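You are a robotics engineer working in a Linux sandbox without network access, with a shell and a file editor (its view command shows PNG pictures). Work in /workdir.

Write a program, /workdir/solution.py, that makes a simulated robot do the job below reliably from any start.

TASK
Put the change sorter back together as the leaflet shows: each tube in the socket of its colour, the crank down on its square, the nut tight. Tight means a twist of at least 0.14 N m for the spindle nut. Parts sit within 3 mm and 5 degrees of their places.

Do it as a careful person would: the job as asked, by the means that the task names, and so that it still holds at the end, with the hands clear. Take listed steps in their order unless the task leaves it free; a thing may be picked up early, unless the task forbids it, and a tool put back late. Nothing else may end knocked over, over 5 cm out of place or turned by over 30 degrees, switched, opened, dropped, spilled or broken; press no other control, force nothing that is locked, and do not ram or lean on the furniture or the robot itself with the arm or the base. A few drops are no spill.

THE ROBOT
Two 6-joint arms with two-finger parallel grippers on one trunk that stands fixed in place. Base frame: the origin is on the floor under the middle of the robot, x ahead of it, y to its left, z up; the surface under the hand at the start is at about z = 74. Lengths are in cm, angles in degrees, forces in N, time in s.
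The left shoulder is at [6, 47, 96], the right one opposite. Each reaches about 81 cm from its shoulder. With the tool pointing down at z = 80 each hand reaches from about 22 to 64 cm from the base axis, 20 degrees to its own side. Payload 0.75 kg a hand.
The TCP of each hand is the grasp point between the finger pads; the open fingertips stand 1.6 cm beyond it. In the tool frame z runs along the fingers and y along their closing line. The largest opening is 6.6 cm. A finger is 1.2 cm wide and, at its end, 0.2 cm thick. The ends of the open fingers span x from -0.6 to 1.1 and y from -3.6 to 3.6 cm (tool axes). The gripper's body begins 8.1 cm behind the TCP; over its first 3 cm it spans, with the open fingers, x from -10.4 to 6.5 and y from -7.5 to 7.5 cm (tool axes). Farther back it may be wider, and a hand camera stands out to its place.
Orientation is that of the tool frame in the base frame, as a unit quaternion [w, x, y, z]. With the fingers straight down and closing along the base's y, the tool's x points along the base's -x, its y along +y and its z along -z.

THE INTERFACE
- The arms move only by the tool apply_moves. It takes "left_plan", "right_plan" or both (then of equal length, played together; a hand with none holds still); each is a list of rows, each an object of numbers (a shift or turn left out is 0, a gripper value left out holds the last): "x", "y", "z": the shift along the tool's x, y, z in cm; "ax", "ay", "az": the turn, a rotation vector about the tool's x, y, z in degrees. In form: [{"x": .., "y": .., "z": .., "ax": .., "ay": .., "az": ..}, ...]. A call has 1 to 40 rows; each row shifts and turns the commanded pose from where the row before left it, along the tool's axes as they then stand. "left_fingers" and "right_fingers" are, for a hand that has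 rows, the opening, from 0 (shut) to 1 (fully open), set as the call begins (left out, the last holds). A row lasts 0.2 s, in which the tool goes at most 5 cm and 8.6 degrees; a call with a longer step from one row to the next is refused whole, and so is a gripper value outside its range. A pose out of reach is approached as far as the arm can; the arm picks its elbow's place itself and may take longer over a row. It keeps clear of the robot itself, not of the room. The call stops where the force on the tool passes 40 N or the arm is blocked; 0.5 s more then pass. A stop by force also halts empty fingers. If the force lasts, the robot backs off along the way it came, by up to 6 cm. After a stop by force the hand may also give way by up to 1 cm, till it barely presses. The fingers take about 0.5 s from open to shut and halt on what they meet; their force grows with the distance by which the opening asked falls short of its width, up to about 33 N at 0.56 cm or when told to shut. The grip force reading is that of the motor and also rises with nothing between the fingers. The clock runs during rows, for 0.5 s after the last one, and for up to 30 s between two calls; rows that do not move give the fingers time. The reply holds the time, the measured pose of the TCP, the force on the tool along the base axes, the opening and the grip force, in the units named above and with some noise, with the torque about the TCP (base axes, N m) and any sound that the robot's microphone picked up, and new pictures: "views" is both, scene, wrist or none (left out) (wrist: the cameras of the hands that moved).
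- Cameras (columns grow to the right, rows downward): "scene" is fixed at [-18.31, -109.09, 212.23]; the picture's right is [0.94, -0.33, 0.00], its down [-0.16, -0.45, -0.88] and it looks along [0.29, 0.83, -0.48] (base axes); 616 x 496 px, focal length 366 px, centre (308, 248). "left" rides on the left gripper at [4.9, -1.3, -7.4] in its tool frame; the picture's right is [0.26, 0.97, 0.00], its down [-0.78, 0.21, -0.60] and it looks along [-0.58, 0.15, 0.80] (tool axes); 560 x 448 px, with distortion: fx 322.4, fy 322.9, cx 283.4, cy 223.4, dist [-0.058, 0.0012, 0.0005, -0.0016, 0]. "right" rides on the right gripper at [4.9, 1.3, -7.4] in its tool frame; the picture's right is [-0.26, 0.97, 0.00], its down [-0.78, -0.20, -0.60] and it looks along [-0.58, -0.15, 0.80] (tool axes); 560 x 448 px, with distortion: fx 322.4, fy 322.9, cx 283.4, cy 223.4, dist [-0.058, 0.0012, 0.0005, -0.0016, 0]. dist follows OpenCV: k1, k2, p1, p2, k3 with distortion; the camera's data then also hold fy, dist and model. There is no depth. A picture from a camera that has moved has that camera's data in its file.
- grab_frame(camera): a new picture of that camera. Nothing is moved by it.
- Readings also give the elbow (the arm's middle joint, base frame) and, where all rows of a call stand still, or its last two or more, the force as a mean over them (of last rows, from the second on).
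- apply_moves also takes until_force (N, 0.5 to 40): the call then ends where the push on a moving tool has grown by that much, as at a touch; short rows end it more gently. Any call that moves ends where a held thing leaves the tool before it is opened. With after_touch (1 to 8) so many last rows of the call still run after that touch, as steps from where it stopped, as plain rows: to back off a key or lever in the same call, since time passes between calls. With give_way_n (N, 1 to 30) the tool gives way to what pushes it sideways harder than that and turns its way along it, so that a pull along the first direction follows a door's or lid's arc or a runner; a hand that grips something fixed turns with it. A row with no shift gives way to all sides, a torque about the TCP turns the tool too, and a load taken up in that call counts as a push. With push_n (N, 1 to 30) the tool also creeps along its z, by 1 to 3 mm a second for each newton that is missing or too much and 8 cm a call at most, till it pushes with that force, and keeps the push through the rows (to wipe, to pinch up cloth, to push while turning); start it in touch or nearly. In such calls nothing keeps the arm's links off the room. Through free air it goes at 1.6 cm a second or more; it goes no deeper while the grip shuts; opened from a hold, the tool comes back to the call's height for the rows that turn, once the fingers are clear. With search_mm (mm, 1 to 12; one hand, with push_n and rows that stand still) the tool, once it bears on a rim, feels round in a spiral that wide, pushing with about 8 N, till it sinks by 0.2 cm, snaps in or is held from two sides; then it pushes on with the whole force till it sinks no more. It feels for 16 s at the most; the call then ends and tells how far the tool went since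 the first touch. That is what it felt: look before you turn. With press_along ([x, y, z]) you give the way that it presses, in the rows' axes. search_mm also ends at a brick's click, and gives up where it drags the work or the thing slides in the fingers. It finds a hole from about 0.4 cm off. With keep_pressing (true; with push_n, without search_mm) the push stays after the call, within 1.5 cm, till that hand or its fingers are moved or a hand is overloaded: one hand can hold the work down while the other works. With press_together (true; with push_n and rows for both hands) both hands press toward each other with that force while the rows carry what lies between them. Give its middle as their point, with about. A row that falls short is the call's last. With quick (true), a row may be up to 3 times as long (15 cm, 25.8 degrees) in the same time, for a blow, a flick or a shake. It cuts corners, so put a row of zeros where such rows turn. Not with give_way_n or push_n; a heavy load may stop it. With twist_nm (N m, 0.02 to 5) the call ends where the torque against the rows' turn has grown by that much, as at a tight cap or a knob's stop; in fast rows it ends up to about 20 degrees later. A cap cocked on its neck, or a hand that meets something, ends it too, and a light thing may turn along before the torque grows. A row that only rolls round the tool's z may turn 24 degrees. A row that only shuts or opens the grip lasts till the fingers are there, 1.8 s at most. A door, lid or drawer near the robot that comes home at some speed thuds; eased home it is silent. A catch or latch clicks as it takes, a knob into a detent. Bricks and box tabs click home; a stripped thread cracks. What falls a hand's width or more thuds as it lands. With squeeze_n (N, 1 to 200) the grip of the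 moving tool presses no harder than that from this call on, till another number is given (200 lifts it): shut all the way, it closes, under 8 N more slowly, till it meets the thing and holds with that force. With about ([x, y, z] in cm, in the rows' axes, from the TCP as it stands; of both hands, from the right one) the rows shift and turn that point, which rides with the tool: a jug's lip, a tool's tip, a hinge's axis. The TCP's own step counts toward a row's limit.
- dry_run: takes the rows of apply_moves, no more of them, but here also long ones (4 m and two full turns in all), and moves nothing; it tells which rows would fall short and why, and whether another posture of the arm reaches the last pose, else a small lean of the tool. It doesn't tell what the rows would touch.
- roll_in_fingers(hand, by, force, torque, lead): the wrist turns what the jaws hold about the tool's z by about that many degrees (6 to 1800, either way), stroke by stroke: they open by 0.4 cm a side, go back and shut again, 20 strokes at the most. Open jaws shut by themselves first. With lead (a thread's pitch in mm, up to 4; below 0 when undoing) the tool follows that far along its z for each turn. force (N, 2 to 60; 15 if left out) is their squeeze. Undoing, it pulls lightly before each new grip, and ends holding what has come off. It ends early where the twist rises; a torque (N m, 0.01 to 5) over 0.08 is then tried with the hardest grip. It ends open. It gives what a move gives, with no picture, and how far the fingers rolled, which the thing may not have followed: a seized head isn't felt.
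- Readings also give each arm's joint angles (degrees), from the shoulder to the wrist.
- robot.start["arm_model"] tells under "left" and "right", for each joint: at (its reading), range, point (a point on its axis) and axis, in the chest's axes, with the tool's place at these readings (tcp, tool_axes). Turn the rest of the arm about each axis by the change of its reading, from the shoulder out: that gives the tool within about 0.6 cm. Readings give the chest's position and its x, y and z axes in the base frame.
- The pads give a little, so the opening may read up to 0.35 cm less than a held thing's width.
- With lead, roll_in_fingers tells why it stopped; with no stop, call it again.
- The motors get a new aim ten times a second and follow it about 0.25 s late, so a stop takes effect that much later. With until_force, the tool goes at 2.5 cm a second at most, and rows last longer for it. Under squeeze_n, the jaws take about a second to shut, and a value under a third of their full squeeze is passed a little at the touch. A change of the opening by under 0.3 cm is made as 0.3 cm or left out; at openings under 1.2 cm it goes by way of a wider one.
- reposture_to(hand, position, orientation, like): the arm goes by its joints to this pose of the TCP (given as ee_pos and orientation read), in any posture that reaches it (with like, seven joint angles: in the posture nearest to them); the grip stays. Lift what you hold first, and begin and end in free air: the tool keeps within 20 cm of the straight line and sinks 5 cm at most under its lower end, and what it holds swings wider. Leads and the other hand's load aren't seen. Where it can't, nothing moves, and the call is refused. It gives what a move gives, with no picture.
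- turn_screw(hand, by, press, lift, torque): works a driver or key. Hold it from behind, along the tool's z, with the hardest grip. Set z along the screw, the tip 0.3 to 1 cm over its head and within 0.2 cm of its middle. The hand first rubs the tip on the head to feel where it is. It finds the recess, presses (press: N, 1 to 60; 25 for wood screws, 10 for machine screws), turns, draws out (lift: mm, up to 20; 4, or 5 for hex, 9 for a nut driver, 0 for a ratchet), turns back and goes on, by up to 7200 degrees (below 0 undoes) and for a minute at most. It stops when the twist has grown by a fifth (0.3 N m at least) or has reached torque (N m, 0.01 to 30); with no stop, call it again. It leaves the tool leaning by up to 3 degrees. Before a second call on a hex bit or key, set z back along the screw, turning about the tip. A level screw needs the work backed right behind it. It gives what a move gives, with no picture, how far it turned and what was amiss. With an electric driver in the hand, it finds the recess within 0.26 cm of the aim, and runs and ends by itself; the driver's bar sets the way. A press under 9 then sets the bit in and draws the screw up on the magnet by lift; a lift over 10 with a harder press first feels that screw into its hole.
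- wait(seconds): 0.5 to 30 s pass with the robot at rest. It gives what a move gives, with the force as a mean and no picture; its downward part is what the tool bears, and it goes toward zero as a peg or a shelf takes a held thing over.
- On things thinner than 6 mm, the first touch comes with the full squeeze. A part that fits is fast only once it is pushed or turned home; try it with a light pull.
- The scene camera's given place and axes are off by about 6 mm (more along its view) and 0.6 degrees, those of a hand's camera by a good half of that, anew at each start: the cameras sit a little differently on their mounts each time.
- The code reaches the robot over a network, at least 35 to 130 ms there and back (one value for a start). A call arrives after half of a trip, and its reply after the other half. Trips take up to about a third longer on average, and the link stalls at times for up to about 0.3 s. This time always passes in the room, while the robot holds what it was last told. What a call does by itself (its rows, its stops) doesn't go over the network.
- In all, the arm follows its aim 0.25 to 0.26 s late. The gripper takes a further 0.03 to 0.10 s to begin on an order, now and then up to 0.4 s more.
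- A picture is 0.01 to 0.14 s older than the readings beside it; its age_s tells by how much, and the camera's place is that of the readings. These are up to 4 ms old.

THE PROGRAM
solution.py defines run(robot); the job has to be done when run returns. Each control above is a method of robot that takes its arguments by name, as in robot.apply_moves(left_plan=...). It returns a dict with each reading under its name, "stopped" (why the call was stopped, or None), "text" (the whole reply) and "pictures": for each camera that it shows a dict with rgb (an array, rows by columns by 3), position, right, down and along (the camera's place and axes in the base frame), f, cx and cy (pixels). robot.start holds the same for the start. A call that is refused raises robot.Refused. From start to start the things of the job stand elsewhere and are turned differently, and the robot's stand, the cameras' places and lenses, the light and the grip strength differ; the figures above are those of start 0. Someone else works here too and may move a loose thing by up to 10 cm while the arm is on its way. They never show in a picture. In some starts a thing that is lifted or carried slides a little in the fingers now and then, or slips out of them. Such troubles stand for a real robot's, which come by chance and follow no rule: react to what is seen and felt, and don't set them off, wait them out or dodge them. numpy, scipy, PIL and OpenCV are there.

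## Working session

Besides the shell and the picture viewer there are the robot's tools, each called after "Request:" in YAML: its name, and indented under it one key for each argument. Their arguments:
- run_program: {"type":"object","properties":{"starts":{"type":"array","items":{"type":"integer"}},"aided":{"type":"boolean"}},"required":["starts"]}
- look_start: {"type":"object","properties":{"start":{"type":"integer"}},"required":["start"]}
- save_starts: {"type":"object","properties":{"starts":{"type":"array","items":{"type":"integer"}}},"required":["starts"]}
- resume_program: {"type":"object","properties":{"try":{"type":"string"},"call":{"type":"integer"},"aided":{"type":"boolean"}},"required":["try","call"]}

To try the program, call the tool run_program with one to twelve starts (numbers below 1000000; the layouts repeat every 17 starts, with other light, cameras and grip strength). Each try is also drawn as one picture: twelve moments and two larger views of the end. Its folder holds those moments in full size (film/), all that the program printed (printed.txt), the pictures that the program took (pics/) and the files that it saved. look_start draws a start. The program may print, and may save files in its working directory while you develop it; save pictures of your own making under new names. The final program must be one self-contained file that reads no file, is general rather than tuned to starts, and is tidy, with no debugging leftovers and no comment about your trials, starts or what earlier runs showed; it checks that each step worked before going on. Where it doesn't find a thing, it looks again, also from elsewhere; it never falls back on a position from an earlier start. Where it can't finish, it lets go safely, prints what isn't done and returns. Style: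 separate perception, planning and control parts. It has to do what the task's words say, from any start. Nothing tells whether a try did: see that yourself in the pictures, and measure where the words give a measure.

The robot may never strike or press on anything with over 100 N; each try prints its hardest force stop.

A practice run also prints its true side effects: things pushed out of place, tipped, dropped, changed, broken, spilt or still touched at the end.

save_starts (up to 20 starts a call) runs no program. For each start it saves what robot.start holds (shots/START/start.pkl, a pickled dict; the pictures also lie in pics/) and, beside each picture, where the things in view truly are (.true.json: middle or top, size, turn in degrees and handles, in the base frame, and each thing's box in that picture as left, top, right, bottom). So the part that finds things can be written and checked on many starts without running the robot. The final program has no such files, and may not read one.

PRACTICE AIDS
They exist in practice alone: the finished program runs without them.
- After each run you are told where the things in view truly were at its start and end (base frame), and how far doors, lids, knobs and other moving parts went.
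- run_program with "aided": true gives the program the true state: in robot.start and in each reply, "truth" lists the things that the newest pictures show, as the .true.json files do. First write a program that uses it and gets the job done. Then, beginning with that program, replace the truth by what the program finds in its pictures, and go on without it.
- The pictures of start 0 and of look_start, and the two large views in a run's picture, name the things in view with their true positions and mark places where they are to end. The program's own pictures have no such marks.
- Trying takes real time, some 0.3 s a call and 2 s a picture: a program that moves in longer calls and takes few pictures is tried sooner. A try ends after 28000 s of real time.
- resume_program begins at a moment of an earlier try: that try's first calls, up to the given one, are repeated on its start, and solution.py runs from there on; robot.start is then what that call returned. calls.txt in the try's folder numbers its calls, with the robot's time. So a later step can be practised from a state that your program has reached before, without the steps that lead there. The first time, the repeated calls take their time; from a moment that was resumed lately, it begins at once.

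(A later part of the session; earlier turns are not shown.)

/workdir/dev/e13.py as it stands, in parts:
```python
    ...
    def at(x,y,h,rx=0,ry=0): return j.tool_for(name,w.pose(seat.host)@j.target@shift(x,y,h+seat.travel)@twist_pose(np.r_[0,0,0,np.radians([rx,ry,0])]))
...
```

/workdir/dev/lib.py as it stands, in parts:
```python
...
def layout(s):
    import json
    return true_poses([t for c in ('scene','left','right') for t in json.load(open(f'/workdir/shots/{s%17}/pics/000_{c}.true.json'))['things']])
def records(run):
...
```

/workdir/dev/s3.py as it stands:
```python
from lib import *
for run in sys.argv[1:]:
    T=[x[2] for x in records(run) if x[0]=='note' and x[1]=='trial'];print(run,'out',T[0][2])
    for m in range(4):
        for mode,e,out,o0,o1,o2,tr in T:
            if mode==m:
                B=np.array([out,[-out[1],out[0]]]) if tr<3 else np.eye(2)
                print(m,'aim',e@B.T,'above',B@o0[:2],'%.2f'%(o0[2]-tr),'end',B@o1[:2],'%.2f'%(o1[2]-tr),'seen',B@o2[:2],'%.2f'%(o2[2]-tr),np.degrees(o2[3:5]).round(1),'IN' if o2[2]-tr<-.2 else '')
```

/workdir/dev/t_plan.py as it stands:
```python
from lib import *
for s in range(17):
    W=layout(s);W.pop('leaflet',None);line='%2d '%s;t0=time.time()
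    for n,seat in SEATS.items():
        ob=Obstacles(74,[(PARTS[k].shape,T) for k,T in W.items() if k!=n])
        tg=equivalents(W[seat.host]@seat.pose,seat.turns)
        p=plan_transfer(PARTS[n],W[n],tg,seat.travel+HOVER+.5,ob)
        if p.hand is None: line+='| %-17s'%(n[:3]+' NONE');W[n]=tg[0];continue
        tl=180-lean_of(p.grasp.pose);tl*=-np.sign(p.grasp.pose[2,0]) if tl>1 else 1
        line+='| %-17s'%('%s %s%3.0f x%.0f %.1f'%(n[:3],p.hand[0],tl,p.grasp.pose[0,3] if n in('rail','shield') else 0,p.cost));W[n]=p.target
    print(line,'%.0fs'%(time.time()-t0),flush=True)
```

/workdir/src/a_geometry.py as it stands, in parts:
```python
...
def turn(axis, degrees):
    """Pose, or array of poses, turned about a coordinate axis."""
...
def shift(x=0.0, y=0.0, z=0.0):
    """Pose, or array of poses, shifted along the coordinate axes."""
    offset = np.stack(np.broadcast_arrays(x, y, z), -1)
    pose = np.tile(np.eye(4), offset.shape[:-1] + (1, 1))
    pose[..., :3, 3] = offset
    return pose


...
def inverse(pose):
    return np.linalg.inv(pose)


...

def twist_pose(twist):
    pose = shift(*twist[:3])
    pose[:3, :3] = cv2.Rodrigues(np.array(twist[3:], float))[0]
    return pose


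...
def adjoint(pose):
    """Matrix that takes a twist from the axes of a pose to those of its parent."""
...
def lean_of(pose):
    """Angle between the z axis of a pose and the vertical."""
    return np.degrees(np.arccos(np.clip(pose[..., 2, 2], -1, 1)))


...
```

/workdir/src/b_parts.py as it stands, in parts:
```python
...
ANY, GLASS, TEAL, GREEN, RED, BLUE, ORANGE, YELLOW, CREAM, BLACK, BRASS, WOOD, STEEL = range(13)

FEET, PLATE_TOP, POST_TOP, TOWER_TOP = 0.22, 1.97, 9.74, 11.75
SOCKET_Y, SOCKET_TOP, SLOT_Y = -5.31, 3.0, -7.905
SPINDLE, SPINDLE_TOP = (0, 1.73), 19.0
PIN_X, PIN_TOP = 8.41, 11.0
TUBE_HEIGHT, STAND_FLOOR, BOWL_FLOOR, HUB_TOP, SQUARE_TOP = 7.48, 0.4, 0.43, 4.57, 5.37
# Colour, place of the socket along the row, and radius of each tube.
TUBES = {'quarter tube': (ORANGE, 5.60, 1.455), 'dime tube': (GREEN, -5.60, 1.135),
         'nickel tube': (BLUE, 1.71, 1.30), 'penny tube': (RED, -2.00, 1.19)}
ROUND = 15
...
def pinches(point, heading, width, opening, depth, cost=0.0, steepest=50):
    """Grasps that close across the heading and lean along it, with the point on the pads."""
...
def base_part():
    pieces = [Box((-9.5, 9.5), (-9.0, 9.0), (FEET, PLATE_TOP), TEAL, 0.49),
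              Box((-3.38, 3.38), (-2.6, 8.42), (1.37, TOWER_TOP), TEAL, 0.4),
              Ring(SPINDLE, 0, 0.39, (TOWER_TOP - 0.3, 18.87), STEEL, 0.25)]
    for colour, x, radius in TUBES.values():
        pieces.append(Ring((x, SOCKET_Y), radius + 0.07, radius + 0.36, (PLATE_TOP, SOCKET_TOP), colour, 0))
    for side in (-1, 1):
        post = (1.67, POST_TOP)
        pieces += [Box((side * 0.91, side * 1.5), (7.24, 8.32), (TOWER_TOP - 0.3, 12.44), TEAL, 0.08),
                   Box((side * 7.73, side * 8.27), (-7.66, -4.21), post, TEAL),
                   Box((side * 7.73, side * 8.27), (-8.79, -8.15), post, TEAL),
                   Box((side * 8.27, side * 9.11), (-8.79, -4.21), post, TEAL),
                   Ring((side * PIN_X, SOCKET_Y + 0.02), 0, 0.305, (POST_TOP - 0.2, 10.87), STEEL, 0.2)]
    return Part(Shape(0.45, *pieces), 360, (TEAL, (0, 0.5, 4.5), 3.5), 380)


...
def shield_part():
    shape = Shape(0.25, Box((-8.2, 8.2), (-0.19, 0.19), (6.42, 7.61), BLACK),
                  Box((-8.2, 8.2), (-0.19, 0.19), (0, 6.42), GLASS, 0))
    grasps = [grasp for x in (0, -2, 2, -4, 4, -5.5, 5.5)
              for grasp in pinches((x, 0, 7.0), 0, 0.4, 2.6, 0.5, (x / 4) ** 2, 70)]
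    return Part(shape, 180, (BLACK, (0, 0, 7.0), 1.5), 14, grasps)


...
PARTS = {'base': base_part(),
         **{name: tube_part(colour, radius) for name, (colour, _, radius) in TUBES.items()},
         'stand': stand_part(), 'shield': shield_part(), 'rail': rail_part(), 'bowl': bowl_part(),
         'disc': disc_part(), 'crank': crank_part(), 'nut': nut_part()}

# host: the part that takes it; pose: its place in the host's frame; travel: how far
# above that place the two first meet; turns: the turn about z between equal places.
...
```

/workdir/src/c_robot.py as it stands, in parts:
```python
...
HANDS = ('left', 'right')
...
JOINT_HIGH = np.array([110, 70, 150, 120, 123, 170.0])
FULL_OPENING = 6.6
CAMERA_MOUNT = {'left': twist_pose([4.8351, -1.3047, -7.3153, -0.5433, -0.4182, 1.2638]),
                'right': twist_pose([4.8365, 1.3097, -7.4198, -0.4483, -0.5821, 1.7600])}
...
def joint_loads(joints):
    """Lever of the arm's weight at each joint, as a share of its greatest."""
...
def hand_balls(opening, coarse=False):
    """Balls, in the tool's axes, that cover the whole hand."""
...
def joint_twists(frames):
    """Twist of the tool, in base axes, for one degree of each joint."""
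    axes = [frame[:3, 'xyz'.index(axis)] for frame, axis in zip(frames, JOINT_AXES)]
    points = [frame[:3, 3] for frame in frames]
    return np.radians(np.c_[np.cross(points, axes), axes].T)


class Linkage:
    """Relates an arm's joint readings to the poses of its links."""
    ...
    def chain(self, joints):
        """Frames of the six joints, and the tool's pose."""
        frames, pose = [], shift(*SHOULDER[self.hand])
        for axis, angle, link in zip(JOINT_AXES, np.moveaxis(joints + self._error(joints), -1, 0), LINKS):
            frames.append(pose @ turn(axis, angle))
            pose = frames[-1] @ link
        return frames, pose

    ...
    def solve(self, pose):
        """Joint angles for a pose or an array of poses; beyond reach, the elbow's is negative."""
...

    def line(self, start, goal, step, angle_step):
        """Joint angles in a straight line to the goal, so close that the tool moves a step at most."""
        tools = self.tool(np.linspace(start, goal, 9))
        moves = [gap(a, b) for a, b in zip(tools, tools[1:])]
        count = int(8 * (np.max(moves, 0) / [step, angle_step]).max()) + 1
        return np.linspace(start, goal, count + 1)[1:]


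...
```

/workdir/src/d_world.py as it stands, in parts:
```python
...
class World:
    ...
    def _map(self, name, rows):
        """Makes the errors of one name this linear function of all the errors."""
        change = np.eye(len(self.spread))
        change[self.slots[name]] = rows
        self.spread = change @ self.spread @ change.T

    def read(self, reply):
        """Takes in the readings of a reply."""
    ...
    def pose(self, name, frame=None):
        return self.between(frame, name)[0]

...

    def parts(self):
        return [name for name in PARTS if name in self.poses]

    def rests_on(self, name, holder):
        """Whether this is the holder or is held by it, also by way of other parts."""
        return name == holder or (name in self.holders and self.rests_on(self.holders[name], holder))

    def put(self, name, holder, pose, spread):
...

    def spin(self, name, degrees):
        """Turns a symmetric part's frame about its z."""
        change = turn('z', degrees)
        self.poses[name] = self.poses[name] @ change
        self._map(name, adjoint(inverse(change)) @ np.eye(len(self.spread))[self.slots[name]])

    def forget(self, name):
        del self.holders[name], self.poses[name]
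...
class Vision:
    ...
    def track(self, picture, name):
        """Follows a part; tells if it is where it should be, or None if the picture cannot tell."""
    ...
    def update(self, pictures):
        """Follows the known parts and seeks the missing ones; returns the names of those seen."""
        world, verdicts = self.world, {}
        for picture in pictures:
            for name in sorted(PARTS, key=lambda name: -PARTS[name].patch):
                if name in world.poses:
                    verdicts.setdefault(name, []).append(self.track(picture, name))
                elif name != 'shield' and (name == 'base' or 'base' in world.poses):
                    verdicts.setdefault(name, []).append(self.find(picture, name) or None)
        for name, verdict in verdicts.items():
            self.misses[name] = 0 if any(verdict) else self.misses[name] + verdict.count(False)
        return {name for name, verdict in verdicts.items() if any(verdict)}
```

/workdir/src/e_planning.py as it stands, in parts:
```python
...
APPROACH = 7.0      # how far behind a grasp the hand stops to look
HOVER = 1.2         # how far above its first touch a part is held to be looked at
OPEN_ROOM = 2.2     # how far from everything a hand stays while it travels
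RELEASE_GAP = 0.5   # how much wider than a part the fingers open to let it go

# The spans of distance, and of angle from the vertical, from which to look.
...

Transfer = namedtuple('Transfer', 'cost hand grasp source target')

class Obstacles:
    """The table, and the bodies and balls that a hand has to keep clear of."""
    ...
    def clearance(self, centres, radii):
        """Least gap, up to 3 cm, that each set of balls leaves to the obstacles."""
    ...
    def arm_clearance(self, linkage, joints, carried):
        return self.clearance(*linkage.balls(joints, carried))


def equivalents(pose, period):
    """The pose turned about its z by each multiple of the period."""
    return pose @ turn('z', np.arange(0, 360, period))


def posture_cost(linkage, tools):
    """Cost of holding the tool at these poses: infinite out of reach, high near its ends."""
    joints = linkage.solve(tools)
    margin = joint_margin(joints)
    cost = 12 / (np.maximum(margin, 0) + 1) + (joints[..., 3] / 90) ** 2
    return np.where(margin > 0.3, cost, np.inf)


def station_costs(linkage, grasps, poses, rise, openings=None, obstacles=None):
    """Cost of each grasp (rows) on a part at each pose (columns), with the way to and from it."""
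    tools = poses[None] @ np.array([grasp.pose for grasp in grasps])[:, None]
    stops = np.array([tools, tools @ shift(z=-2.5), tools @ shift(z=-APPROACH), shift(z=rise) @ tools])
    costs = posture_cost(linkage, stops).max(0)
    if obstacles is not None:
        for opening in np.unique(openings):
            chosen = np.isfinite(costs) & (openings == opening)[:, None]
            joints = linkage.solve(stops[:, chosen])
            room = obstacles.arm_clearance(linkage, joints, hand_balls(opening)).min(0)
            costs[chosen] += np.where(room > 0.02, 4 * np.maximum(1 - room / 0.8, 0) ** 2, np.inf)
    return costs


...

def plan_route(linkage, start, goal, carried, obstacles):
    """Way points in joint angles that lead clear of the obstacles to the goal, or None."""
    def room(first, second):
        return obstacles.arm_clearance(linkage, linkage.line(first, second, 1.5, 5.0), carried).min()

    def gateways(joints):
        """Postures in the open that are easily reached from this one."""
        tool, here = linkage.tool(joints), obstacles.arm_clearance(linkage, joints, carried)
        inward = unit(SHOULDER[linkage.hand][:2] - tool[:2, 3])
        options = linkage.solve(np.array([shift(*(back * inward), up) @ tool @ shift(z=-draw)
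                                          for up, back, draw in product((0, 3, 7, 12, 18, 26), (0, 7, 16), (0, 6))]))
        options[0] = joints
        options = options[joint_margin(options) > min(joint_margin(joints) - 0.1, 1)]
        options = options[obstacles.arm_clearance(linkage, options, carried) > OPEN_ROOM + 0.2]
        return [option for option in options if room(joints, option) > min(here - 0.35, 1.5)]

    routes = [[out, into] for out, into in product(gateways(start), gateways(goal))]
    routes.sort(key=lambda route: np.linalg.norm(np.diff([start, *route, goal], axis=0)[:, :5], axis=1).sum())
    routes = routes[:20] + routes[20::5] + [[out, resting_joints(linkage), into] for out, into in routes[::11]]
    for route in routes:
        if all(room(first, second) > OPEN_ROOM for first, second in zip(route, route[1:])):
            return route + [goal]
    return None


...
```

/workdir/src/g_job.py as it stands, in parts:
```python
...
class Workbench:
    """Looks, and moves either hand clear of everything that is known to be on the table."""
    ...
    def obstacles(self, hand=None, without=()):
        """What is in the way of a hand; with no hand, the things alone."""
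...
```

```bash
cd /workdir/dev; python3 s3.py 023 | sed 's/aim .0. 0.. //'; tail -3 ../runs/023*/log.txt
```

```text
023 out [0.64 0.77]
0 above [0.11 0.15] 0.47 end [-0.05 -0.06] -0.78 seen [-0.09 -0.05] -0.75 [ 0.3 -0.2] IN
0 above [0.01 0.03] 0.68 end [-0.08 -0.08] -1.13 seen [-0.09 -0.08] -1.12 [ 0.  -0.2] IN
0 above [-0.  0.] 0.39 end [-0.1  -0.09] -0.97 seen [-0.03 -0.07] -0.96 [ 0.1 -0.4] IN
0 above [0.05 0.03] 0.42 end [-0.1 -0.1] -0.88 seen [-0.09 -0.08] -0.86 [ 0.2 -0.2] IN
0 above [-0.07 -0.07] 0.33 end [-0.08 -0.1 ] -0.83 seen [-0.08 -0.08] -0.77 [ 0.2 -0.2] IN
0 above [0.08 0.15] 0.83 end [-0.13 -0.12] -0.79 seen [-0.05 -0.13] -0.77 [ 0.1 -0.6] IN
0 above [0.02 0.07] 0.39 end [-0.08 -0.08] -0.91 seen [-0.07 -0.1 ] -0.89 [ 0.4 -0.3] IN
0 above [-0.01 -0.01] 0.33 end [-0.1  -0.04] -0.82 seen [-0.08 -0.05] -0.80 [ 0.2 -0.2] IN
0 above [0.07 0.2 ] 0.58 end [-0.09 -0.1 ] -0.73 seen [-0.07 -0.07] -0.68 [ 0.1 -0.3] IN
0 above [-0.02  0.08] 0.31 end [-0.11 -0.05] -0.78 seen [-0.09 -0.05] -0.76 [ 0.2 -0.2] IN
0 above [-0.18 -0.13] 0.18 end [-0.1  -0.07] -0.81 seen [-0.09 -0.08] -0.80 [ 0.1 -0.2] IN
0 above [0.06 0.18] 0.60 end [-0.11 -0.11] -0.98 seen [-0.08 -0.1 ] -0.95 [ 0.  -0.2] IN
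0 above [-0.04 -0.13] 0.47 end [-0.08 -0.1 ] -0.91 seen [-0.09 -0.08] -0.89 [ 0.3 -0.4] IN
0 above [0.02 0.02] 0.31 end [-0.09 -0.04] -0.87 seen [-0.1  -0.05] -0.85 [ 0.2 -0.1] IN
0 above [ 0.03 -0.02] 0.40 end [-0.12 -0.11] -0.74 seen [-0.08 -0.12] -0.70 [ 0.4 -0.4] IN
0 above [0.05 0.18] 0.67 end [-0.09 -0.08] -0.92 seen [-0.11 -0.09] -0.89 [ 0.2 -0.2] IN
1 above [0.08 0.23] 0.58 end [-0.08 -0.05] -0.57 seen [-0.1  -0.06] -0.55 [ 2.2 -0.4] IN
1 above [0.03 0.26] 0.59 end [-0.1  -0.08] -0.61 seen [-0.1  -0.06] -0.60 [ 2.3 -0.3] IN
1 above [0.06 0.24] 0.50 end [-0.09 -0.03] -0.71 seen [-0.09 -0.03] -0.73 [ 2.3 -0.3] IN
1 above [-0.03  0.04] 0.32 end [-0.16 -0.06] -0.75 seen [-0.1  -0.03] -0.70 [ 2.3 -0.6] IN
1 above [-0.07  0.09] 0.23 end [-0.11 -0.06] -0.56 seen [-0.09 -0.06] -0.52 [ 2.1 -0.4] IN
1 above [-0.    0.15] 0.43 end [-0.12 -0.1 ] -0.59 seen [-0.09 -0.07] -0.56 [ 2.3 -0.2] IN
1 above [-0.04  0.05] 0.37 end [-0.09 -0.06] -0.67 seen [-0.1  -0.06] -0.67 [ 2.3 -0.2] IN
1 above [-0.01  0.22] 0.46 end [-0.1  -0.07] -0.65 seen [-0.1  -0.05] -0.64 [ 2.4 -0.3] IN
1 above [-0.1   0.15] 0.57 end [-0.09 -0.05] -0.85 seen [-0.11 -0.03] -0.81 [ 2.2 -0.3] IN
1 above [-0.11  0.18] 0.36 end [-0.09 -0.06] -0.81 seen [-0.1  -0.03] -0.79 [ 2.2 -0.1] IN
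1 above [-0.05  0.15] 0.26 end [-0.13 -0.04] -0.75 seen [-0.11 -0.03] -0.73 [ 2.2 -0.4] IN
1 above [0.08 0.16] 0.26 end [-0.13 -0.08] -0.76 seen [-0.11 -0.04] -0.72 [ 2.3 -0.5] IN
1 above [-0.02  0.19] 0.38 end [-0.12 -0.08] -0.74 seen [-0.11 -0.04] -0.70 [ 2.4 -0.2] IN
1 above [-0.17  0.  ] 0.37 end [-0.1  -0.06] -0.64 seen [-0.11 -0.04] -0.61 [ 2.2 -0.3] IN
1 above [-0.1   0.18] 0.45 end [-0.11 -0.02] -0.71 seen [-0.1 -0. ] -0.70 [ 2.  -0.3] IN
1 above [-0.1   0.21] 0.46 end [-0.13 -0.06] -0.69 seen [-0.12 -0.03] -0.65 [ 2.4 -0.2] IN
2 above [-0.16  0.11] 0.53 end [-0.12 -0.07] -0.74 seen [-0.08 -0.02] -0.71 [ 2.2 -0.5] IN
2 above [-0.19  0.11] 0.86 end [-0.09 -0.03] -0.79 seen [-0.08 -0.02] -0.75 [ 2.4 -0.4] IN
2 above [-0.18  0.19] 0.60 end [-0.11 -0.02] -0.90 seen [-0.09  0.  ] -0.88 [ 2.1 -0.3] IN
2 above [-0.12  0.3 ] 0.67 end [-0.16 -0.04] -0.72 seen [-0.07 -0.03] -0.70 [ 2.2 -0.2] IN
2 above [-0.1   0.36] 0.71 end [-0.14 -0.03] -0.60 seen [-0.08 -0.03] -0.59 [ 2.4 -0.6] IN
2 above [-0.24  0.15] 0.81 end [ 0.14 -0.05] 0.03 seen [ 0.03 -0.01] -0.05 [2.8 0.4] 
2 above [-0.25  0.07] 0.52 end [-0.01 -0.01] -0.13 seen [-0.22 -0.01] -0.24 [2.8 1.9] IN
2 above [-0.19  0.15] 0.66 end [-0.05 -0.04] -0.64 seen [-0.08 -0.01] -0.66 [ 2.3 -0.1] IN
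2 above [-0.12  0.04] 0.74 end [-0.08 -0.04] -0.85 seen [-0.09 -0.02] -0.85 [ 2.3 -0.1] IN
2 above [-0.16  0.23] 0.83 end [ 0.01 -0.01] -0.07 seen [-0.22 -0.  ] -0.20 [2.8 1.6] 
2 above [-0.15  0.27] 0.60 end [-0.1  -0.04] -0.71 seen [-0.09 -0.03] -0.68 [ 2.2 -0. ] IN
2 above [-0.15  0.1 ] 0.61 end [-0.08 -0.03] -0.70 seen [-0.12 -0.03] -0.72 [2.2 0.2] IN
2 above [-0.27  0.05] 0.52 end [-0.07 -0.02] -0.67 seen [-0.11 -0.02] -0.69 [ 2.3 -0. ] IN
2 above [-0.12  0.16] 0.62 end [-0.12  0.02] -0.65 seen [-0.11  0.02] -0.68 [2.2 0. ] IN
2 above [-0.06  0.21] 0.68 end [-0.09 -0.04] -0.58 seen [-0.11 -0.03] -0.56 [ 2.2 -0.2] IN
2 above [-0.12  0.19] 0.74 end [-0.1  -0.06] -0.73 seen [-0.11 -0.04] -0.72 [ 2.3 -0. ] IN
375  691 trial 0 [0.05 0.18 8.44 | 0.4 -0.2 0.1] [-0.09 -0.08 6.85 | 0.2 -0.2 0.1] [-0.11 -0.09 6.88 | 0.2 -0.2 0.1]
380  699 trial 1 [-0.10 0.21 8.23 | 7.0 0.1 -0.1] [-0.13 -0.06 7.08 | 2.3 -0.1 0.2] [-0.12 -0.03 7.12 | 2.4 -0.2 0.2]
385  708 trial 2 [-0.12 0.19 8.51 | 7.0 1.4 0.1] [-0.10 -0.06 7.04 | 2.3 -0.4 -0.1] [-0.11 -0.04 7.05 | 2.3 -0.0 -0.0]
```

```bash
cd /workdir/dev; sed -i "s/p=plan_transfer(PARTS/p=plan_transfer([Linkage(h) for h in HANDS],PARTS/; s/ob=Obstacles(74,\[(PARTS\[k\].shape,T) for k,T in W.items() if k!=n\])/ob=Obstacles(74,[(PARTS[k].shape,T) for k,T in W.items() if k!=n]+[(Workbench.LEAFLET,shift(z=74))])/" t_plan.py; python3 t_plan.py
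```

```text
 0 | qua l 20 x0 1.8  | dim l  0 x0 0.8  | nic l 10 x0 3.6  | pen l 10 x0 2.9  | shi l  0 x0 3.0  | rai l  0 x0 0.6  | bow l 40 x0 5.4  | dis r 35 x0 2.2  | cra r 30 x0 3.9  | nut l 20 x0 5.2   11s
 1 | qua r 35 x0 5.1  | dim l 25 x0 5.9  | nic NONE         | pen NONE         | shi NONE         | rai NONE         | bow NONE         | dis r 40 x0 2.6  | cra r 35 x0 4.3  | nut r 35 x0 6.4   5s
 2 | qua l  0 x0 0.7  | dim l-20 x0 2.9  | nic l-35 x0 2.8  | pen l 10 x0 3.1  | shi l  0 x0 3.2  | rai l  0 x0 0.7  | bow r  0 x0 0.5  | dis r 10 x0 0.7  | cra r  0 x0 2.2  | nut r  0 x0 3.1   12s
 3 | qua r 20 x0 2.0  | dim l  0 x0 0.6  | nic l 25 x0 3.2  | pen l 10 x0 3.0  | shi l  0 x0 3.3  | rai l  0 x-0 0.7 | bow r 45 x0 3.5  | dis r 45 x0 3.8  | cra l 20 x0 4.1  | nut r-45 x0 8.0   8s
 4 | qua l  0 x0 0.6  | dim l-25 x0 3.0  | nic l-35 x0 2.9  | pen l 10 x0 3.1  | shi l  0 x0 3.3  | rai l  0 x0 0.6  | bow r 20 x0 1.4  | dis r 20 x0 1.2  | cra r-20 x0 3.2  | nut r 20 x0 5.0   10s
 5 | qua l 35 x0 5.1  | dim l 10 x0 0.9  | nic r-35 x0 3.0  | pen r 10 x0 3.0  | shi l 10 x-4 4.7 | rai l 10 x-2 1.4 | bow r  0 x0 2.0  | dis r 20 x0 1.0  | cra r-10 x0 4.5  | nut r 20 x0 4.8   11s
 6 | qua r 25 x0 3.3  | dim r 35 x0 3.8  | nic l 60 x0 9.2  | pen l 25 x0 4.0  | shi NONE         | rai l 20 x-0 1.9 | bow r 40 x0 3.1  | dis r 45 x0 3.2  | cra r 40 x0 5.2  | nut r 40 x0 7.2   5s
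 7 | qua l 10 x0 2.5  | dim l 10 x0 0.7  | nic l-35 x0 2.9  | pen l 10 x0 2.9  | shi l  0 x-4 3.6 | rai l  0 x0 0.7  | bow r 25 x0 1.5  | dis r 30 x0 1.8  | cra r 30 x0 3.9  | nut l 20 x0 5.0   9s
 8 | qua l 45 x0 6.0  | dim l 35 x0 6.4  | nic l-35 x0 2.9  | pen l 25 x0 4.1  | shi NONE         | rai r 20 x0 1.4  | bow r 30 x0 2.0  | dis r 35 x0 2.2  | cra r 30 x0 4.1  | nut r 30 x0 6.1   5s
 9 | qua r 20 x0 2.6  | dim l 20 x0 1.7  | nic r-35 x0 3.1  | pen r 20 x0 3.6  | shi l 10 x-4 4.8 | rai l 10 x-2 1.7 | bow r 30 x0 1.9  | dis r 35 x0 2.2  | cra r 35 x0 4.4  | nut r 35 x0 6.5   9s
10 | qua l 35 x0 5.0  | dim l 10 x0 0.8  | nic l-35 x0 3.1  | pen r 20 x0 3.6  | shi l  0 x-4 3.7 | rai l 10 x0 1.0  | bow r 25 x0 1.8  | dis r 30 x0 2.0  | cra r-35 x0 4.9  | nut r-30 x0 6.3   10s
11 | qua l-25 x0 4.6  | dim l 10 x0 0.9  | nic l-35 x0 2.8  | pen l 10 x0 3.1  | shi NONE         | rai l 10 x0 0.9  | bow r 40 x0 3.2  | dis r 40 x0 3.0  | cra r 45 x0 6.9  | nut r-40 x0 7.5   8s
12 | qua l  0 x0 0.8  | dim l  0 x0 0.8  | nic l-30 x0 2.8  | pen l 10 x0 2.8  | shi l 25 x-0 5.8 | rai l  0 x-0 0.6 | bow NONE         | dis NONE         | cra l 35 x0 4.8  | nut l 25 x0 5.6   9s
13 | qua l 45 x0 9.2  | dim l  0 x0 0.6  | nic l-30 x0 2.9  | pen l 10 x0 2.9  | shi l  0 x0 3.2  | rai l  0 x0 0.6  | bow NONE         | dis r 35 x0 2.1  | cra l 10 x0 2.7  | nut r-30 x0 6.7   9s
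14 | qua r 20 x0 2.0  | dim l 20 x0 2.1  | nic l 40 x0 3.0  | pen l 25 x0 4.2  | shi NONE         | rai l 20 x-3 2.0 | bow r 30 x0 1.9  | dis r 35 x0 2.3  | cra r 45 x0 5.7  | nut r-30 x0 6.7   7s
15 | qua l 30 x0 4.9  | dim l 10 x0 0.8  | nic l 30 x0 3.1  | pen l 10 x0 3.0  | shi l  0 x-4 3.5 | rai l 10 x0 0.8  | bow NONE         | dis r 40 x0 2.8  | cra l 25 x0 3.6  | nut r-35 x0 7.3   7s
16 | qua l  0 x0 0.7  | dim l 30 x0 3.2  | nic l 10 x0 3.8  | pen l 20 x0 3.7  | shi l 10 x0 3.8  | rai l 10 x-0 0.8 | bow r 40 x0 3.0  | dis r 35 x0 2.5  | cra r 40 x0 5.1  | nut r-35 x0 6.8   7s
```

```bash
cd /workdir/dev; cat > k4.py <<'E'
from lib import *
for run in ('021','023','018_start22','018_start24','018_start27'):
  for h in HANDS:
    X=[];Y=[];last=None;Ld=[]
    for x in records(run):
        if x[0]=='apply_moves': last=x[2]
        if x[0]=='note' and x[1]=='look':
            a=x[2]['state']['arms'][h];fr,T=Linkage(h).chain(a['joints']);tw=joint_twists(fr)*57.3
            F=np.array(last[h+'_force']);M=np.array(last[h+'_wrist_torque'])*100+np.cross(T[:3,3],F)
            Y.append(tw[:3].T@F+tw[3:].T@M);X.append(np.radians(a['joints']-a['command']));Ld.append(joint_loads(a['joints']))
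    X,Y,Ld=np.array(X),np.array(Y),np.array(Ld);out=[]
    for j in range(6):
        A=np.c_[X[:,j],np.ones(len(X)),Ld[:,j]];c=np.linalg.lstsq(A,Y[:,j],rcond=None)[0];out.append('%6.1f(%.2f/%.2f)'%(c[0]/100,(Y[:,j]-A@c).std()/100,Y[:,j].std()/100))
    print(run,h,len(X),*out)
E
python3 k4.py
```

```text
021 left 110  229.4(0.30/0.34)  -18.4(0.28/0.29)  162.1(0.17/0.27)  -93.9(0.10/0.11) -423.7(0.15/0.26)   12.8(0.02/0.02)
021 right 110   53.3(0.38/0.38)   62.7(1.01/1.05)   23.9(1.24/1.29)   18.2(0.11/0.12)   73.8(0.74/0.90)    1.7(0.04/0.04)
023 left 98   23.0(0.27/0.27)   -5.0(0.53/0.57)   44.4(0.85/0.91)    3.8(0.10/0.11)   35.0(0.47/0.54)    0.6(0.04/0.04)
023 right 98  133.2(0.27/0.30)    9.6(0.27/0.27)   96.3(0.17/0.19)  129.3(0.10/0.11)   11.8(0.11/0.13)    9.1(0.02/0.02)
018_start22 left 55   24.0(0.22/0.22)   82.3(0.59/0.67)  -32.8(0.74/0.78)    5.6(0.08/0.08)   85.4(0.42/0.58)   -1.2(0.03/0.03)
018_start22 right 55   11.5(0.25/0.25)   31.3(0.40/0.41)    9.8(0.52/0.53)    7.4(0.09/0.10)   29.6(0.31/0.33)    1.1(0.04/0.04)
018_start24 left 55   42.1(0.28/0.29)    9.7(0.65/0.66)   34.9(0.71/0.77)   19.9(0.13/0.13)   14.4(0.55/0.56)    3.0(0.04/0.04)
018_start24 right 55   -5.6(0.24/0.24)   10.5(0.25/0.25)    2.8(0.31/0.31)    1.3(0.11/0.12)   15.6(0.16/0.17)   -1.3(0.03/0.03)
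018_start27 left 51   40.8(0.34/0.36)  119.8(0.71/0.80)   68.4(0.71/0.74)    6.0(0.11/0.11)   49.4(0.43/0.46)    0.5(0.04/0.04)
018_start27 right 51  -78.4(0.33/0.34)   52.2(0.82/0.87)   -1.2(0.86/0.86)   29.1(0.11/0.14)   49.8(0.43/0.48)    2.5(0.04/0.04)
```

```bash
cd /workdir/dev; cat > k5.py <<'E'
from lib import *
for runs,h,name in ((('021',),'right','penny tube'),(('022','023'),'left','shield')):
    D={0:[],1:[]}
    for run in runs:
      for x in records(run):
        if x[0]=='note' and x[1]=='look': S=x[2]['state']
        if x[0]=='note' and x[1]=='trial' and x[2][0]==0:
            a=S['arms'][h];dz=x[2][5][2]-x[2][6]
            if dz>-.03 or dz<-.6: D[int(dz>-.03)].append(a['joints']-a['command'])
    fr,T=Linkage(h).chain(a['joints']);tw=joint_twists(fr)*57.3;P=(T@S['world']['poses'][name])[:3,3];lever=(tw[:3]+np.cross(tw[3:].T,P).T)
    d=np.mean(D[1],0)-np.mean(D[0],0);print(len(D[0]),len(D[1]),'defl',d,'+-',np.std(D[1],0)/len(D[1])**.5,'lever z',lever[2],'defl/lever',d/lever[2]*100,a['joints'])
E
python3 k5.py
```

```text
8 11 defl [ 0.05 -0.62 -0.21 -0.08  0.39 -0.  ] +- [0.02 0.07 0.14 0.03 0.09 0.05] lever z [  0.   -62.19 -33.55  -3.62  -3.51   0.08] defl/lever [   inf   1.     0.62   2.21 -11.03  -3.93] [ 54.7   58.18  36.21 -11.61  75.64  51.7 ]
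16 17 defl [-0.1  -0.58 -0.25  0.24  0.28 -0.24] +- [0.01 0.03 0.09 0.03 0.08 0.03] lever z [  0.   -54.82 -32.89  -7.26  -3.38   0.14] defl/lever [   -inf    1.06    0.76   -3.29   -8.25 -175.05] [ -38.49   34.56   69.1   -10.01   72.82 -120.5 ]/workdir/dev/k5.py:11: RuntimeWarning: divide by zero encountered in divide
  d=np.mean(D[1],0)-np.mean(D[0],0);print(len(D[0]),len(D[1]),'defl',d,'+-',np.std(D[1],0)/len(D[1])**.5,'lever z',lever[2],'defl/lever',d/lever[2]*100,a['joints'])
```

```bash
cd /workdir && python3 - <<'E'
def sub(p,a,b,n=1):
    s=open(p).read();assert a in s,(p,a);open(p,'w').write(s.replace(a,b) if n==0 else s.replace(a,b,n))
# ---- seats
s=open('src/b_parts.py').read();i=s.index("# host: the part that takes it")
s=s[:i]+'''# host: what takes the part; pose: its place in the host's frame; turns: the turn about z between
# equal places; ledges: the heights above that place at which it may catch on its way down;
# tilt: how far it is tipped to find its way in; slide: the last stretch that it may go by itself.
Seat = namedtuple('Seat', 'host pose turns ledges tilt slide', defaults=[(), 0, 0])
DISC_LEVEL = TOWER_TOP + BOWL_FLOOR
NUT_LEVEL = DISC_LEVEL + SQUARE_TOP
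# In the leaflet's order.
SEATS = {
    **{name: Seat('base', shift(x, SOCKET_Y, PLATE_TOP), ROUND, [SOCKET_TOP - PLATE_TOP], tilt=6)
       for name, (_, x, _) in TUBES.items()},
    'shield': Seat('base', shift(0, SLOT_Y, PLATE_TOP), 180, [POST_TOP - PLATE_TOP], tilt=5, slide=1.0),
    'rail': Seat('base', shift(0, SOCKET_Y - 0.81, POST_TOP), 360, [PIN_TOP - POST_TOP]),
    'bowl': Seat('base', shift(*SPINDLE, TOWER_TOP), 360, [SPINDLE_TOP - TOWER_TOP, LUG_TOP - TOWER_TOP]),
    'disc': Seat('base', shift(*SPINDLE, DISC_LEVEL), ROUND, [SPINDLE_TOP - DISC_LEVEL]),
    'crank': Seat('disc', shift(z=HUB_TOP), 90, [SPINDLE_TOP - DISC_LEVEL - HUB_TOP, SQUARE_TOP - HUB_TOP]),
    'nut': Seat('base', shift(*SPINDLE, NUT_LEVEL), ROUND, [SPINDLE_TOP - NUT_LEVEL]),
}
'''
s=s.replace("FEET, PLATE_TOP, POST_TOP, TOWER_TOP = 0.22, 1.97, 9.74, 11.75","FEET, PLATE_TOP, POST_TOP, TOWER_TOP, LUG_TOP = 0.22, 1.97, 9.74, 11.75, 12.44").replace("(TOWER_TOP - 0.3, 12.44)","(TOWER_TOP - 0.3, LUG_TOP)")
s=s.replace("pinches((x, 0, 7.0), 0, 0.4, 2.6, 0.5,","pinches((x, 0, STRIP_LEVEL), 0, 0.4, 3.2, 0.5,").replace("(BLACK, (0, 0, 7.0), 1.5)","(BLACK, (0, 0, STRIP_LEVEL), 1.5)")
s=s.replace("TUBE_HEIGHT, STAND_FLOOR, BOWL_FLOOR, HUB_TOP, SQUARE_TOP = 7.48, 0.4, 0.43, 4.57, 5.37","TUBE_HEIGHT, STAND_FLOOR, STRIP_LEVEL = 7.48, 0.4, 7.0\nBOWL_FLOOR, HUB_TOP, SQUARE_TOP = 0.43, 4.57, 5.37")
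open('src/b_parts.py','w').write(s)

sub('src/a_geometry.py','''def twist_pose(twist):''','''def about(point, pose):
    """A turn, or array of turns, about this point in place of the origin."""
    return shift(*point) @ pose @ shift(*np.negative(point))


def twist_pose(twist):''')

# ---- world
sub('src/d_world.py','''    def parts(self):
        return [name for name in PARTS if name in self.poses]

    def rests_on(self, name, holder):
        """Whether this is the holder or is held by it, also by way of other parts."""
        return name == holder or (name in self.holders and self.rests_on(self.holders[name], holder))
''','''    def knows(self, name):
        """Whether the place of a thing, and of all that holds it, is known."""
        return name is None or name in HANDS or (name in self.holders and self.knows(self.holders[name]))

    def parts(self):
        return [name for name in PARTS if self.knows(name)]
''')
sub('src/d_world.py','''    def spin(self, name, degrees):
        """Turns a symmetric part's frame about its z."""
        change = turn('z', degrees)
        self.poses[name] = self.poses[name] @ change
        self._map(name, adjoint(inverse(change)) @ np.eye(len(self.spread))[self.slots[name]])

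''','')
sub('src/d_world.py','''                if name in world.poses:
                    verdicts.setdefault(name, []).append(self.track(picture, name))
                elif name != 'shield' and (name == 'base' or 'base' in world.poses):''','''                if world.knows(name):
                    verdicts.setdefault(name, []).append(self.track(picture, name))
                elif name not in world.poses and name != 'shield' and (name == 'base' or world.knows('base')):''')

# ---- robot
sub('src/c_robot.py','''FULL_OPENING = 6.6
''','''# Torque, in N cm, that bends each joint by a degree.
JOINT_STIFFNESS = np.array([140, 140, 140, 35, 35, 35])
FULL_OPENING = 6.6
''')
sub('src/c_robot.py','''    def line(self, start''','''    def bend(self, joints, point):
        """Degrees by which each joint has to be led ahead to press down with 1 N at a point."""
        twists = np.degrees(joint_twists(self.chain(joints)[0]))
        return -(twists[2] + np.cross(twists[3:].T, point)[:, 2]) / JOINT_STIFFNESS

    def line(self, start''')

# ---- planning
s=open('src/e_planning.py').read();i=s.index("def station_costs");k=s.index("def plan_route")
s=s[:i]+'''def station_costs(linkage, grasps, poses, rise, obstacles=None, letting_go=False):
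    """Cost of each grasp (rows) on a part at each pose (columns), with the way to and from it."""
    tools = poses[None] @ np.array([grasp.pose for grasp in grasps])[:, None]
    stops = np.array([tools, tools @ shift(z=-2.5), tools @ shift(z=-APPROACH), shift(z=rise) @ tools])
    costs = posture_cost(linkage, stops).max(0)
    if obstacles is not None:
        openings = np.array([release_opening(grasp.width) if letting_go else grasp.opening for grasp in grasps])
        for opening in np.unique(openings):
            chosen = np.isfinite(costs) & (openings == opening)[:, None]
            joints = linkage.solve(stops[:, chosen])
            room = obstacles.arm_clearance(linkage, joints, hand_balls(opening)).min(0)
            costs[chosen] += np.where(room > 0.02, 4 * np.maximum(1 - room / 0.8, 0) ** 2, np.inf)
    return costs


def release_opening(width):
    return max(width + 0.6, 1.3)


def rise_over(seat):
    """How far above its place a part is held to be looked at."""
    return max(seat.ledges, default=0) + HOVER


def seat_costs(linkage, grasps, host, seat, obstacles=None):
    """Cost of each grasp (rows) at each of a seat's equal places (columns)."""
    targets = equivalents(host @ seat.pose @ shift(z=seat.slide), seat.turns)
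    return station_costs(linkage, grasps, targets, rise_over(seat) - seat.slide, obstacles, letting_go=True)


def plan_transfer(linkages, part, pose, host, seat, obstacles, tips=(0,)):
    """The best hand and grasp to take a part from its pose to a seat, tipping it by one of the tips."""
    offsets = np.concatenate(equivalents(about((0, 0, STRIP_LEVEL), turn('x', tips))[:, None], part.symmetry))
    tip_costs = np.repeat(np.abs(tips) / 2, len(offsets) // len(tips))
    best = Transfer(np.inf, None, None, None, seat)
    for linkage in linkages:
        picks = station_costs(linkage, part.grasps, pose @ offsets, LIFT, obstacles) + tip_costs
        usable = np.flatnonzero(np.isfinite(picks.min(1)))
        if len(usable):
            grasps, picks = [part.grasps[i] for i in usable], picks[usable]
            costs = (0.5 * picks.min(1) + seat_costs(linkage, grasps, host, seat, obstacles).min(1)
                     + [grasp.cost for grasp in grasps])
            i = costs.argmin()
            if costs[i] < best.cost:
                best = Transfer(costs[i], linkage.hand, grasps[i], offsets[picks[i].argmin()], seat)
    return best


def free_spots(part, obstacles, random):
    """Some poses on the table, in its frame, where a part can stand with room all round."""
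    spots = np.array([(x, y, 0) for x in np.arange(27, 56, 2.0) for y in np.arange(-42, 43, 2.0)])
    extent = np.linalg.norm(part.shape.samples[:, :2], axis=1).max()
    room = Obstacles(0, obstacles.bodies).clearance((spots + [0, 0, obstacles.table + 1])[:, None], extent + 1)
    return shift(*random.permutation(spots[room > 2.0])[:70].T)


def plan_relay(linkages, part, pose, host, seat, obstacles, random):
    """A transfer to a spot on the table from which a second one reaches the seat."""
    table = shift(z=obstacles.table)
    spots = equivalents(free_spots(part, obstacles, random)[:, None], ROUND)
    legs = np.full((2, spots.shape[0] * spots.shape[1]), np.inf)
    for linkage in linkages:
        ends = (station_costs(linkage, part.grasps, equivalents(pose, part.symmetry), LIFT, obstacles),
                seat_costs(linkage, part.grasps, host, seat, obstacles))
        for leg, end in zip(legs, ends):
            costs = end.min(1) + [grasp.cost for grasp in part.grasps]
            chosen = [i for i in np.argsort(costs)[:40] if np.isfinite(costs[i])]
            if chosen:
                middle = station_costs(linkage, [part.grasps[i] for i in chosen], table @ np.concatenate(spots), LIFT)
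                np.minimum(leg, (middle + costs[chosen, None]).min(0), out=leg)
    totals = legs.reshape(2, len(spots), -1, part.symmetry // ROUND).min(2).sum(0)
    best = Transfer(np.inf, None, None, None, seat)
    for i in np.argsort(totals.min(1))[:8]:
        spot = spots[i, totals[i].argmin()]
        first = plan_transfer(linkages, part, pose, table, Seat('table', spot, part.symmetry), obstacles)
        cost = max(first.cost, plan_transfer(linkages, part, table @ spot, host, seat, obstacles).cost)
        if cost < best.cost:
            best = first._replace(cost=cost)
    return best


'''+s[k:]
s=s.replace("RELEASE_GAP = 0.5   # how much wider than a part the fingers open to let it go\n","").replace("HOVER = 1.2 ","LIFT = 4.0          # how far a part is lifted from where it stood\nHOVER = 1.2 ")
s=s.replace("Transfer = namedtuple('Transfer', 'cost hand grasp source target')","# offset: how the part's frame is turned, by its symmetry or by tipping it, for the grasp.\nTransfer = namedtuple('Transfer', 'cost hand grasp offset seat')")
open('src/e_planning.py','w').write(s)
E
cat > dev/t_plan.py <<'E'
from lib import *
LK=[Linkage(h) for h in HANDS];rng=np.random.default_rng(0)
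for s in (map(int,sys.argv[1:]) if sys.argv[1:] else range(17)):
    W=layout(s);W.pop('leaflet',None);line='%2d '%s;t0=time.time()
    for n,seat in SEATS.items():
        ob=Obstacles(74,[(PARTS[k].shape,T) for k,T in W.items() if k!=n]+[(Workbench.LEAFLET,shift(z=74))])
        p=plan_transfer(LK,PARTS[n],W[n],W[seat.host],seat,ob,np.arange(-42,43,6) if n=='shield' else (0,));tag=''
        if p.cost>8 and n!='shield':
            r=plan_relay(LK,PARTS[n],W[n],W[seat.host],seat,ob,rng)
            if r.cost+2<p.cost: tag='R%s(%.0f,%.0f)%.1f '%(r.hand[0],*r.seat.pose[:2,3],r.cost);p=plan_transfer(LK,PARTS[n],shift(z=74)@r.seat.pose,W[seat.host],seat,ob)
        tg=equivalents(W[seat.host]@seat.pose,seat.turns)
        if p.hand is None: line+='| %-13s'%(n[:3]+' NONE');W[n]=tg[0];continue
        tl=180-lean_of(p.grasp.pose);tl*=-np.sign(p.grasp.pose[2,0]) if tl>1 else 1
        if lean_of(p.offset)>1: tag='T%.0f '%lean_of(p.offset)
        line+='| %-13s'%('%s %s%s%3.0f %.1f'%(n[:3],tag,p.hand[0],tl,p.cost));W[n]=tg[seat_costs(Linkage(p.hand),[p.grasp],W[seat.host],seat,ob).argmin()]
    print(line,'%.0fs'%(time.time()-t0),flush=True)
E
cd dev; (python3 t_plan.py 0 1 2 3 4 5 6 7 8 > /tmp/a.txt &  python3 t_plan.py 9 10 11 12 13 14 15 16 > /tmp/b.txt; wait; cat /tmp/a.txt /tmp/b.txt)
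```

```text
 0 | qua l 20 1.8 | dim l  0 0.8 | nic l-20 3.9 | pen l 10 3.3 | shi l  0 0.9 | rai l  0 0.6 | bow l 40 5.4 | dis r 35 2.2 | cra r 30 3.6 | nut l 20 4.9  17s
 1 | qua r 35 5.4 | dim l 25 5.8 | nic Rl(29,-10)3.2 r 35 3.2| pen Rl(29,4)3.8 r 20 3.8| shi NONE     | rai Rl(27,2)1.3 r 10 1.3| bow Rr(31,6)1.8 l 30 1.8| dis r 40 2.6 | cra r 35 4.0 | nut r 35 5.9  63s
 2 | qua l  0 0.7 | dim l-25 3.1 | nic l-35 2.9 | pen l 10 3.5 | shi l  0 1.1 | rai l  0 0.7 | bow r  0 0.5 | dis r 10 0.7 | cra r  0 1.9 | nut r  0 3.0  18s
 3 | qua r 20 2.0 | dim l  0 0.6 | nic l 30 3.4 | pen l 10 3.3 | shi l  0 1.2 | rai l  0 0.7 | bow r 45 3.5 | dis r 45 3.6 | cra l 20 3.7 | nut r-45 7.9  10s
 4 | qua l  0 0.6 | dim l-25 3.3 | nic l-35 2.9 | pen l 10 3.5 | shi l  0 1.1 | rai l  0 0.6 | bow r 10 1.3 | dis r 20 1.2 | cra r-20 3.0 | nut r 20 4.7  13s
 5 | qua l 35 5.4 | dim l 10 0.9 | nic r-35 3.1 | pen r 10 3.3 | shi l 20 1.6 | rai l 10 1.4 | bow r  0 1.9 | dis r 20 1.0 | cra r-10 4.2 | nut r 20 4.4  17s
 6 | qua r 25 3.1 | dim r 35 4.0 | nic Rl(33,18)7.3 l 40 3.1| pen l 25 4.4 | shi l 30 3.6 | rai l 20 1.9 | bow r 40 3.0 | dis r 45 3.2 | cra r 40 4.9 | nut r 40 6.7  18s
 7 | qua l 10 2.5 | dim l 10 0.7 | nic l-35 3.0 | pen l 10 3.3 | shi l 10 1.3 | rai l  0 0.7 | bow r 25 1.5 | dis r 30 1.8 | cra r 30 3.6 | nut l 20 5.0  10s
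 8 | qua l 45 6.3 | dim l 40 6.8 | nic l-35 2.9 | pen l 25 4.5 | shi T24 l 45 14.0| rai r 20 1.4 | bow r 30 2.0 | dis r 35 2.2 | cra r 30 3.7 | nut r 30 5.6  6s
 9 | qua r 20 2.4 | dim l 20 1.7 | nic r-35 3.2 | pen r 20 3.9 | shi l 20 1.7 | rai l 10 1.7 | bow r 30 1.9 | dis r 35 2.2 | cra r 35 4.1 | nut r 35 6.0  14s
10 | qua l 35 5.3 | dim l 10 0.8 | nic l-35 3.1 | pen r 20 4.0 | shi l 20 1.6 | rai l 10 1.0 | bow r 25 1.7 | dis r 30 2.0 | cra r 35 4.5 | nut r-30 6.3  13s
11 | qua l-25 4.8 | dim l 10 0.9 | nic l-35 2.9 | pen l 10 3.5 | shi T30 l 10 10.3| rai l 10 0.9 | bow r 40 3.1 | dis r 40 3.0 | cra r 45 6.6 | nut r 40 7.1  7s
12 | qua l  0 0.8 | dim l  0 0.8 | nic l-35 2.9 | pen l 10 3.2 | shi l 25 2.8 | rai l  0 0.6 | bow Rr(31,6)1.1 l 20 1.1| dis Rr(29,8)1.3 l 20 1.3| cra l 35 4.5 | nut l 25 5.2  56s
13 | qua Rl(27,4)5.6 r 10 0.8| dim l  0 0.6 | nic l-30 3.0 | pen l 10 3.3 | shi l  0 1.0 | rai l  0 0.6 | bow Rr(27,-10)0.8 l  0 0.8| dis r 30 2.0 | cra l 10 2.5 | nut r-30 6.6  46s
14 | qua r 20 2.0 | dim l 20 2.1 | nic l 40 3.1 | pen l 25 4.5 | shi T6 l-20 5.9| rai l 20 2.0 | bow r 30 1.9 | dis r 35 2.2 | cra r-40 5.4 | nut r-30 6.7  9s
15 | qua l 30 5.3 | dim l 10 0.8 | nic l 30 3.2 | pen l 10 3.4 | shi l 10 1.3 | rai l 10 0.8 | bow Rr(51,-42)2.4 r 35 2.4| dis r 40 2.7 | cra l 25 3.3 | nut r-35 7.2  15s
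16 | qua l  0 0.7 | dim l 30 3.4 | nic l 10 4.2 | pen l 20 4.1 | shi l 10 1.3 | rai l 10 0.8 | bow r 40 3.0 | dis r 35 2.4 | cra r 40 4.8 | nut r 40 6.6  11s
```

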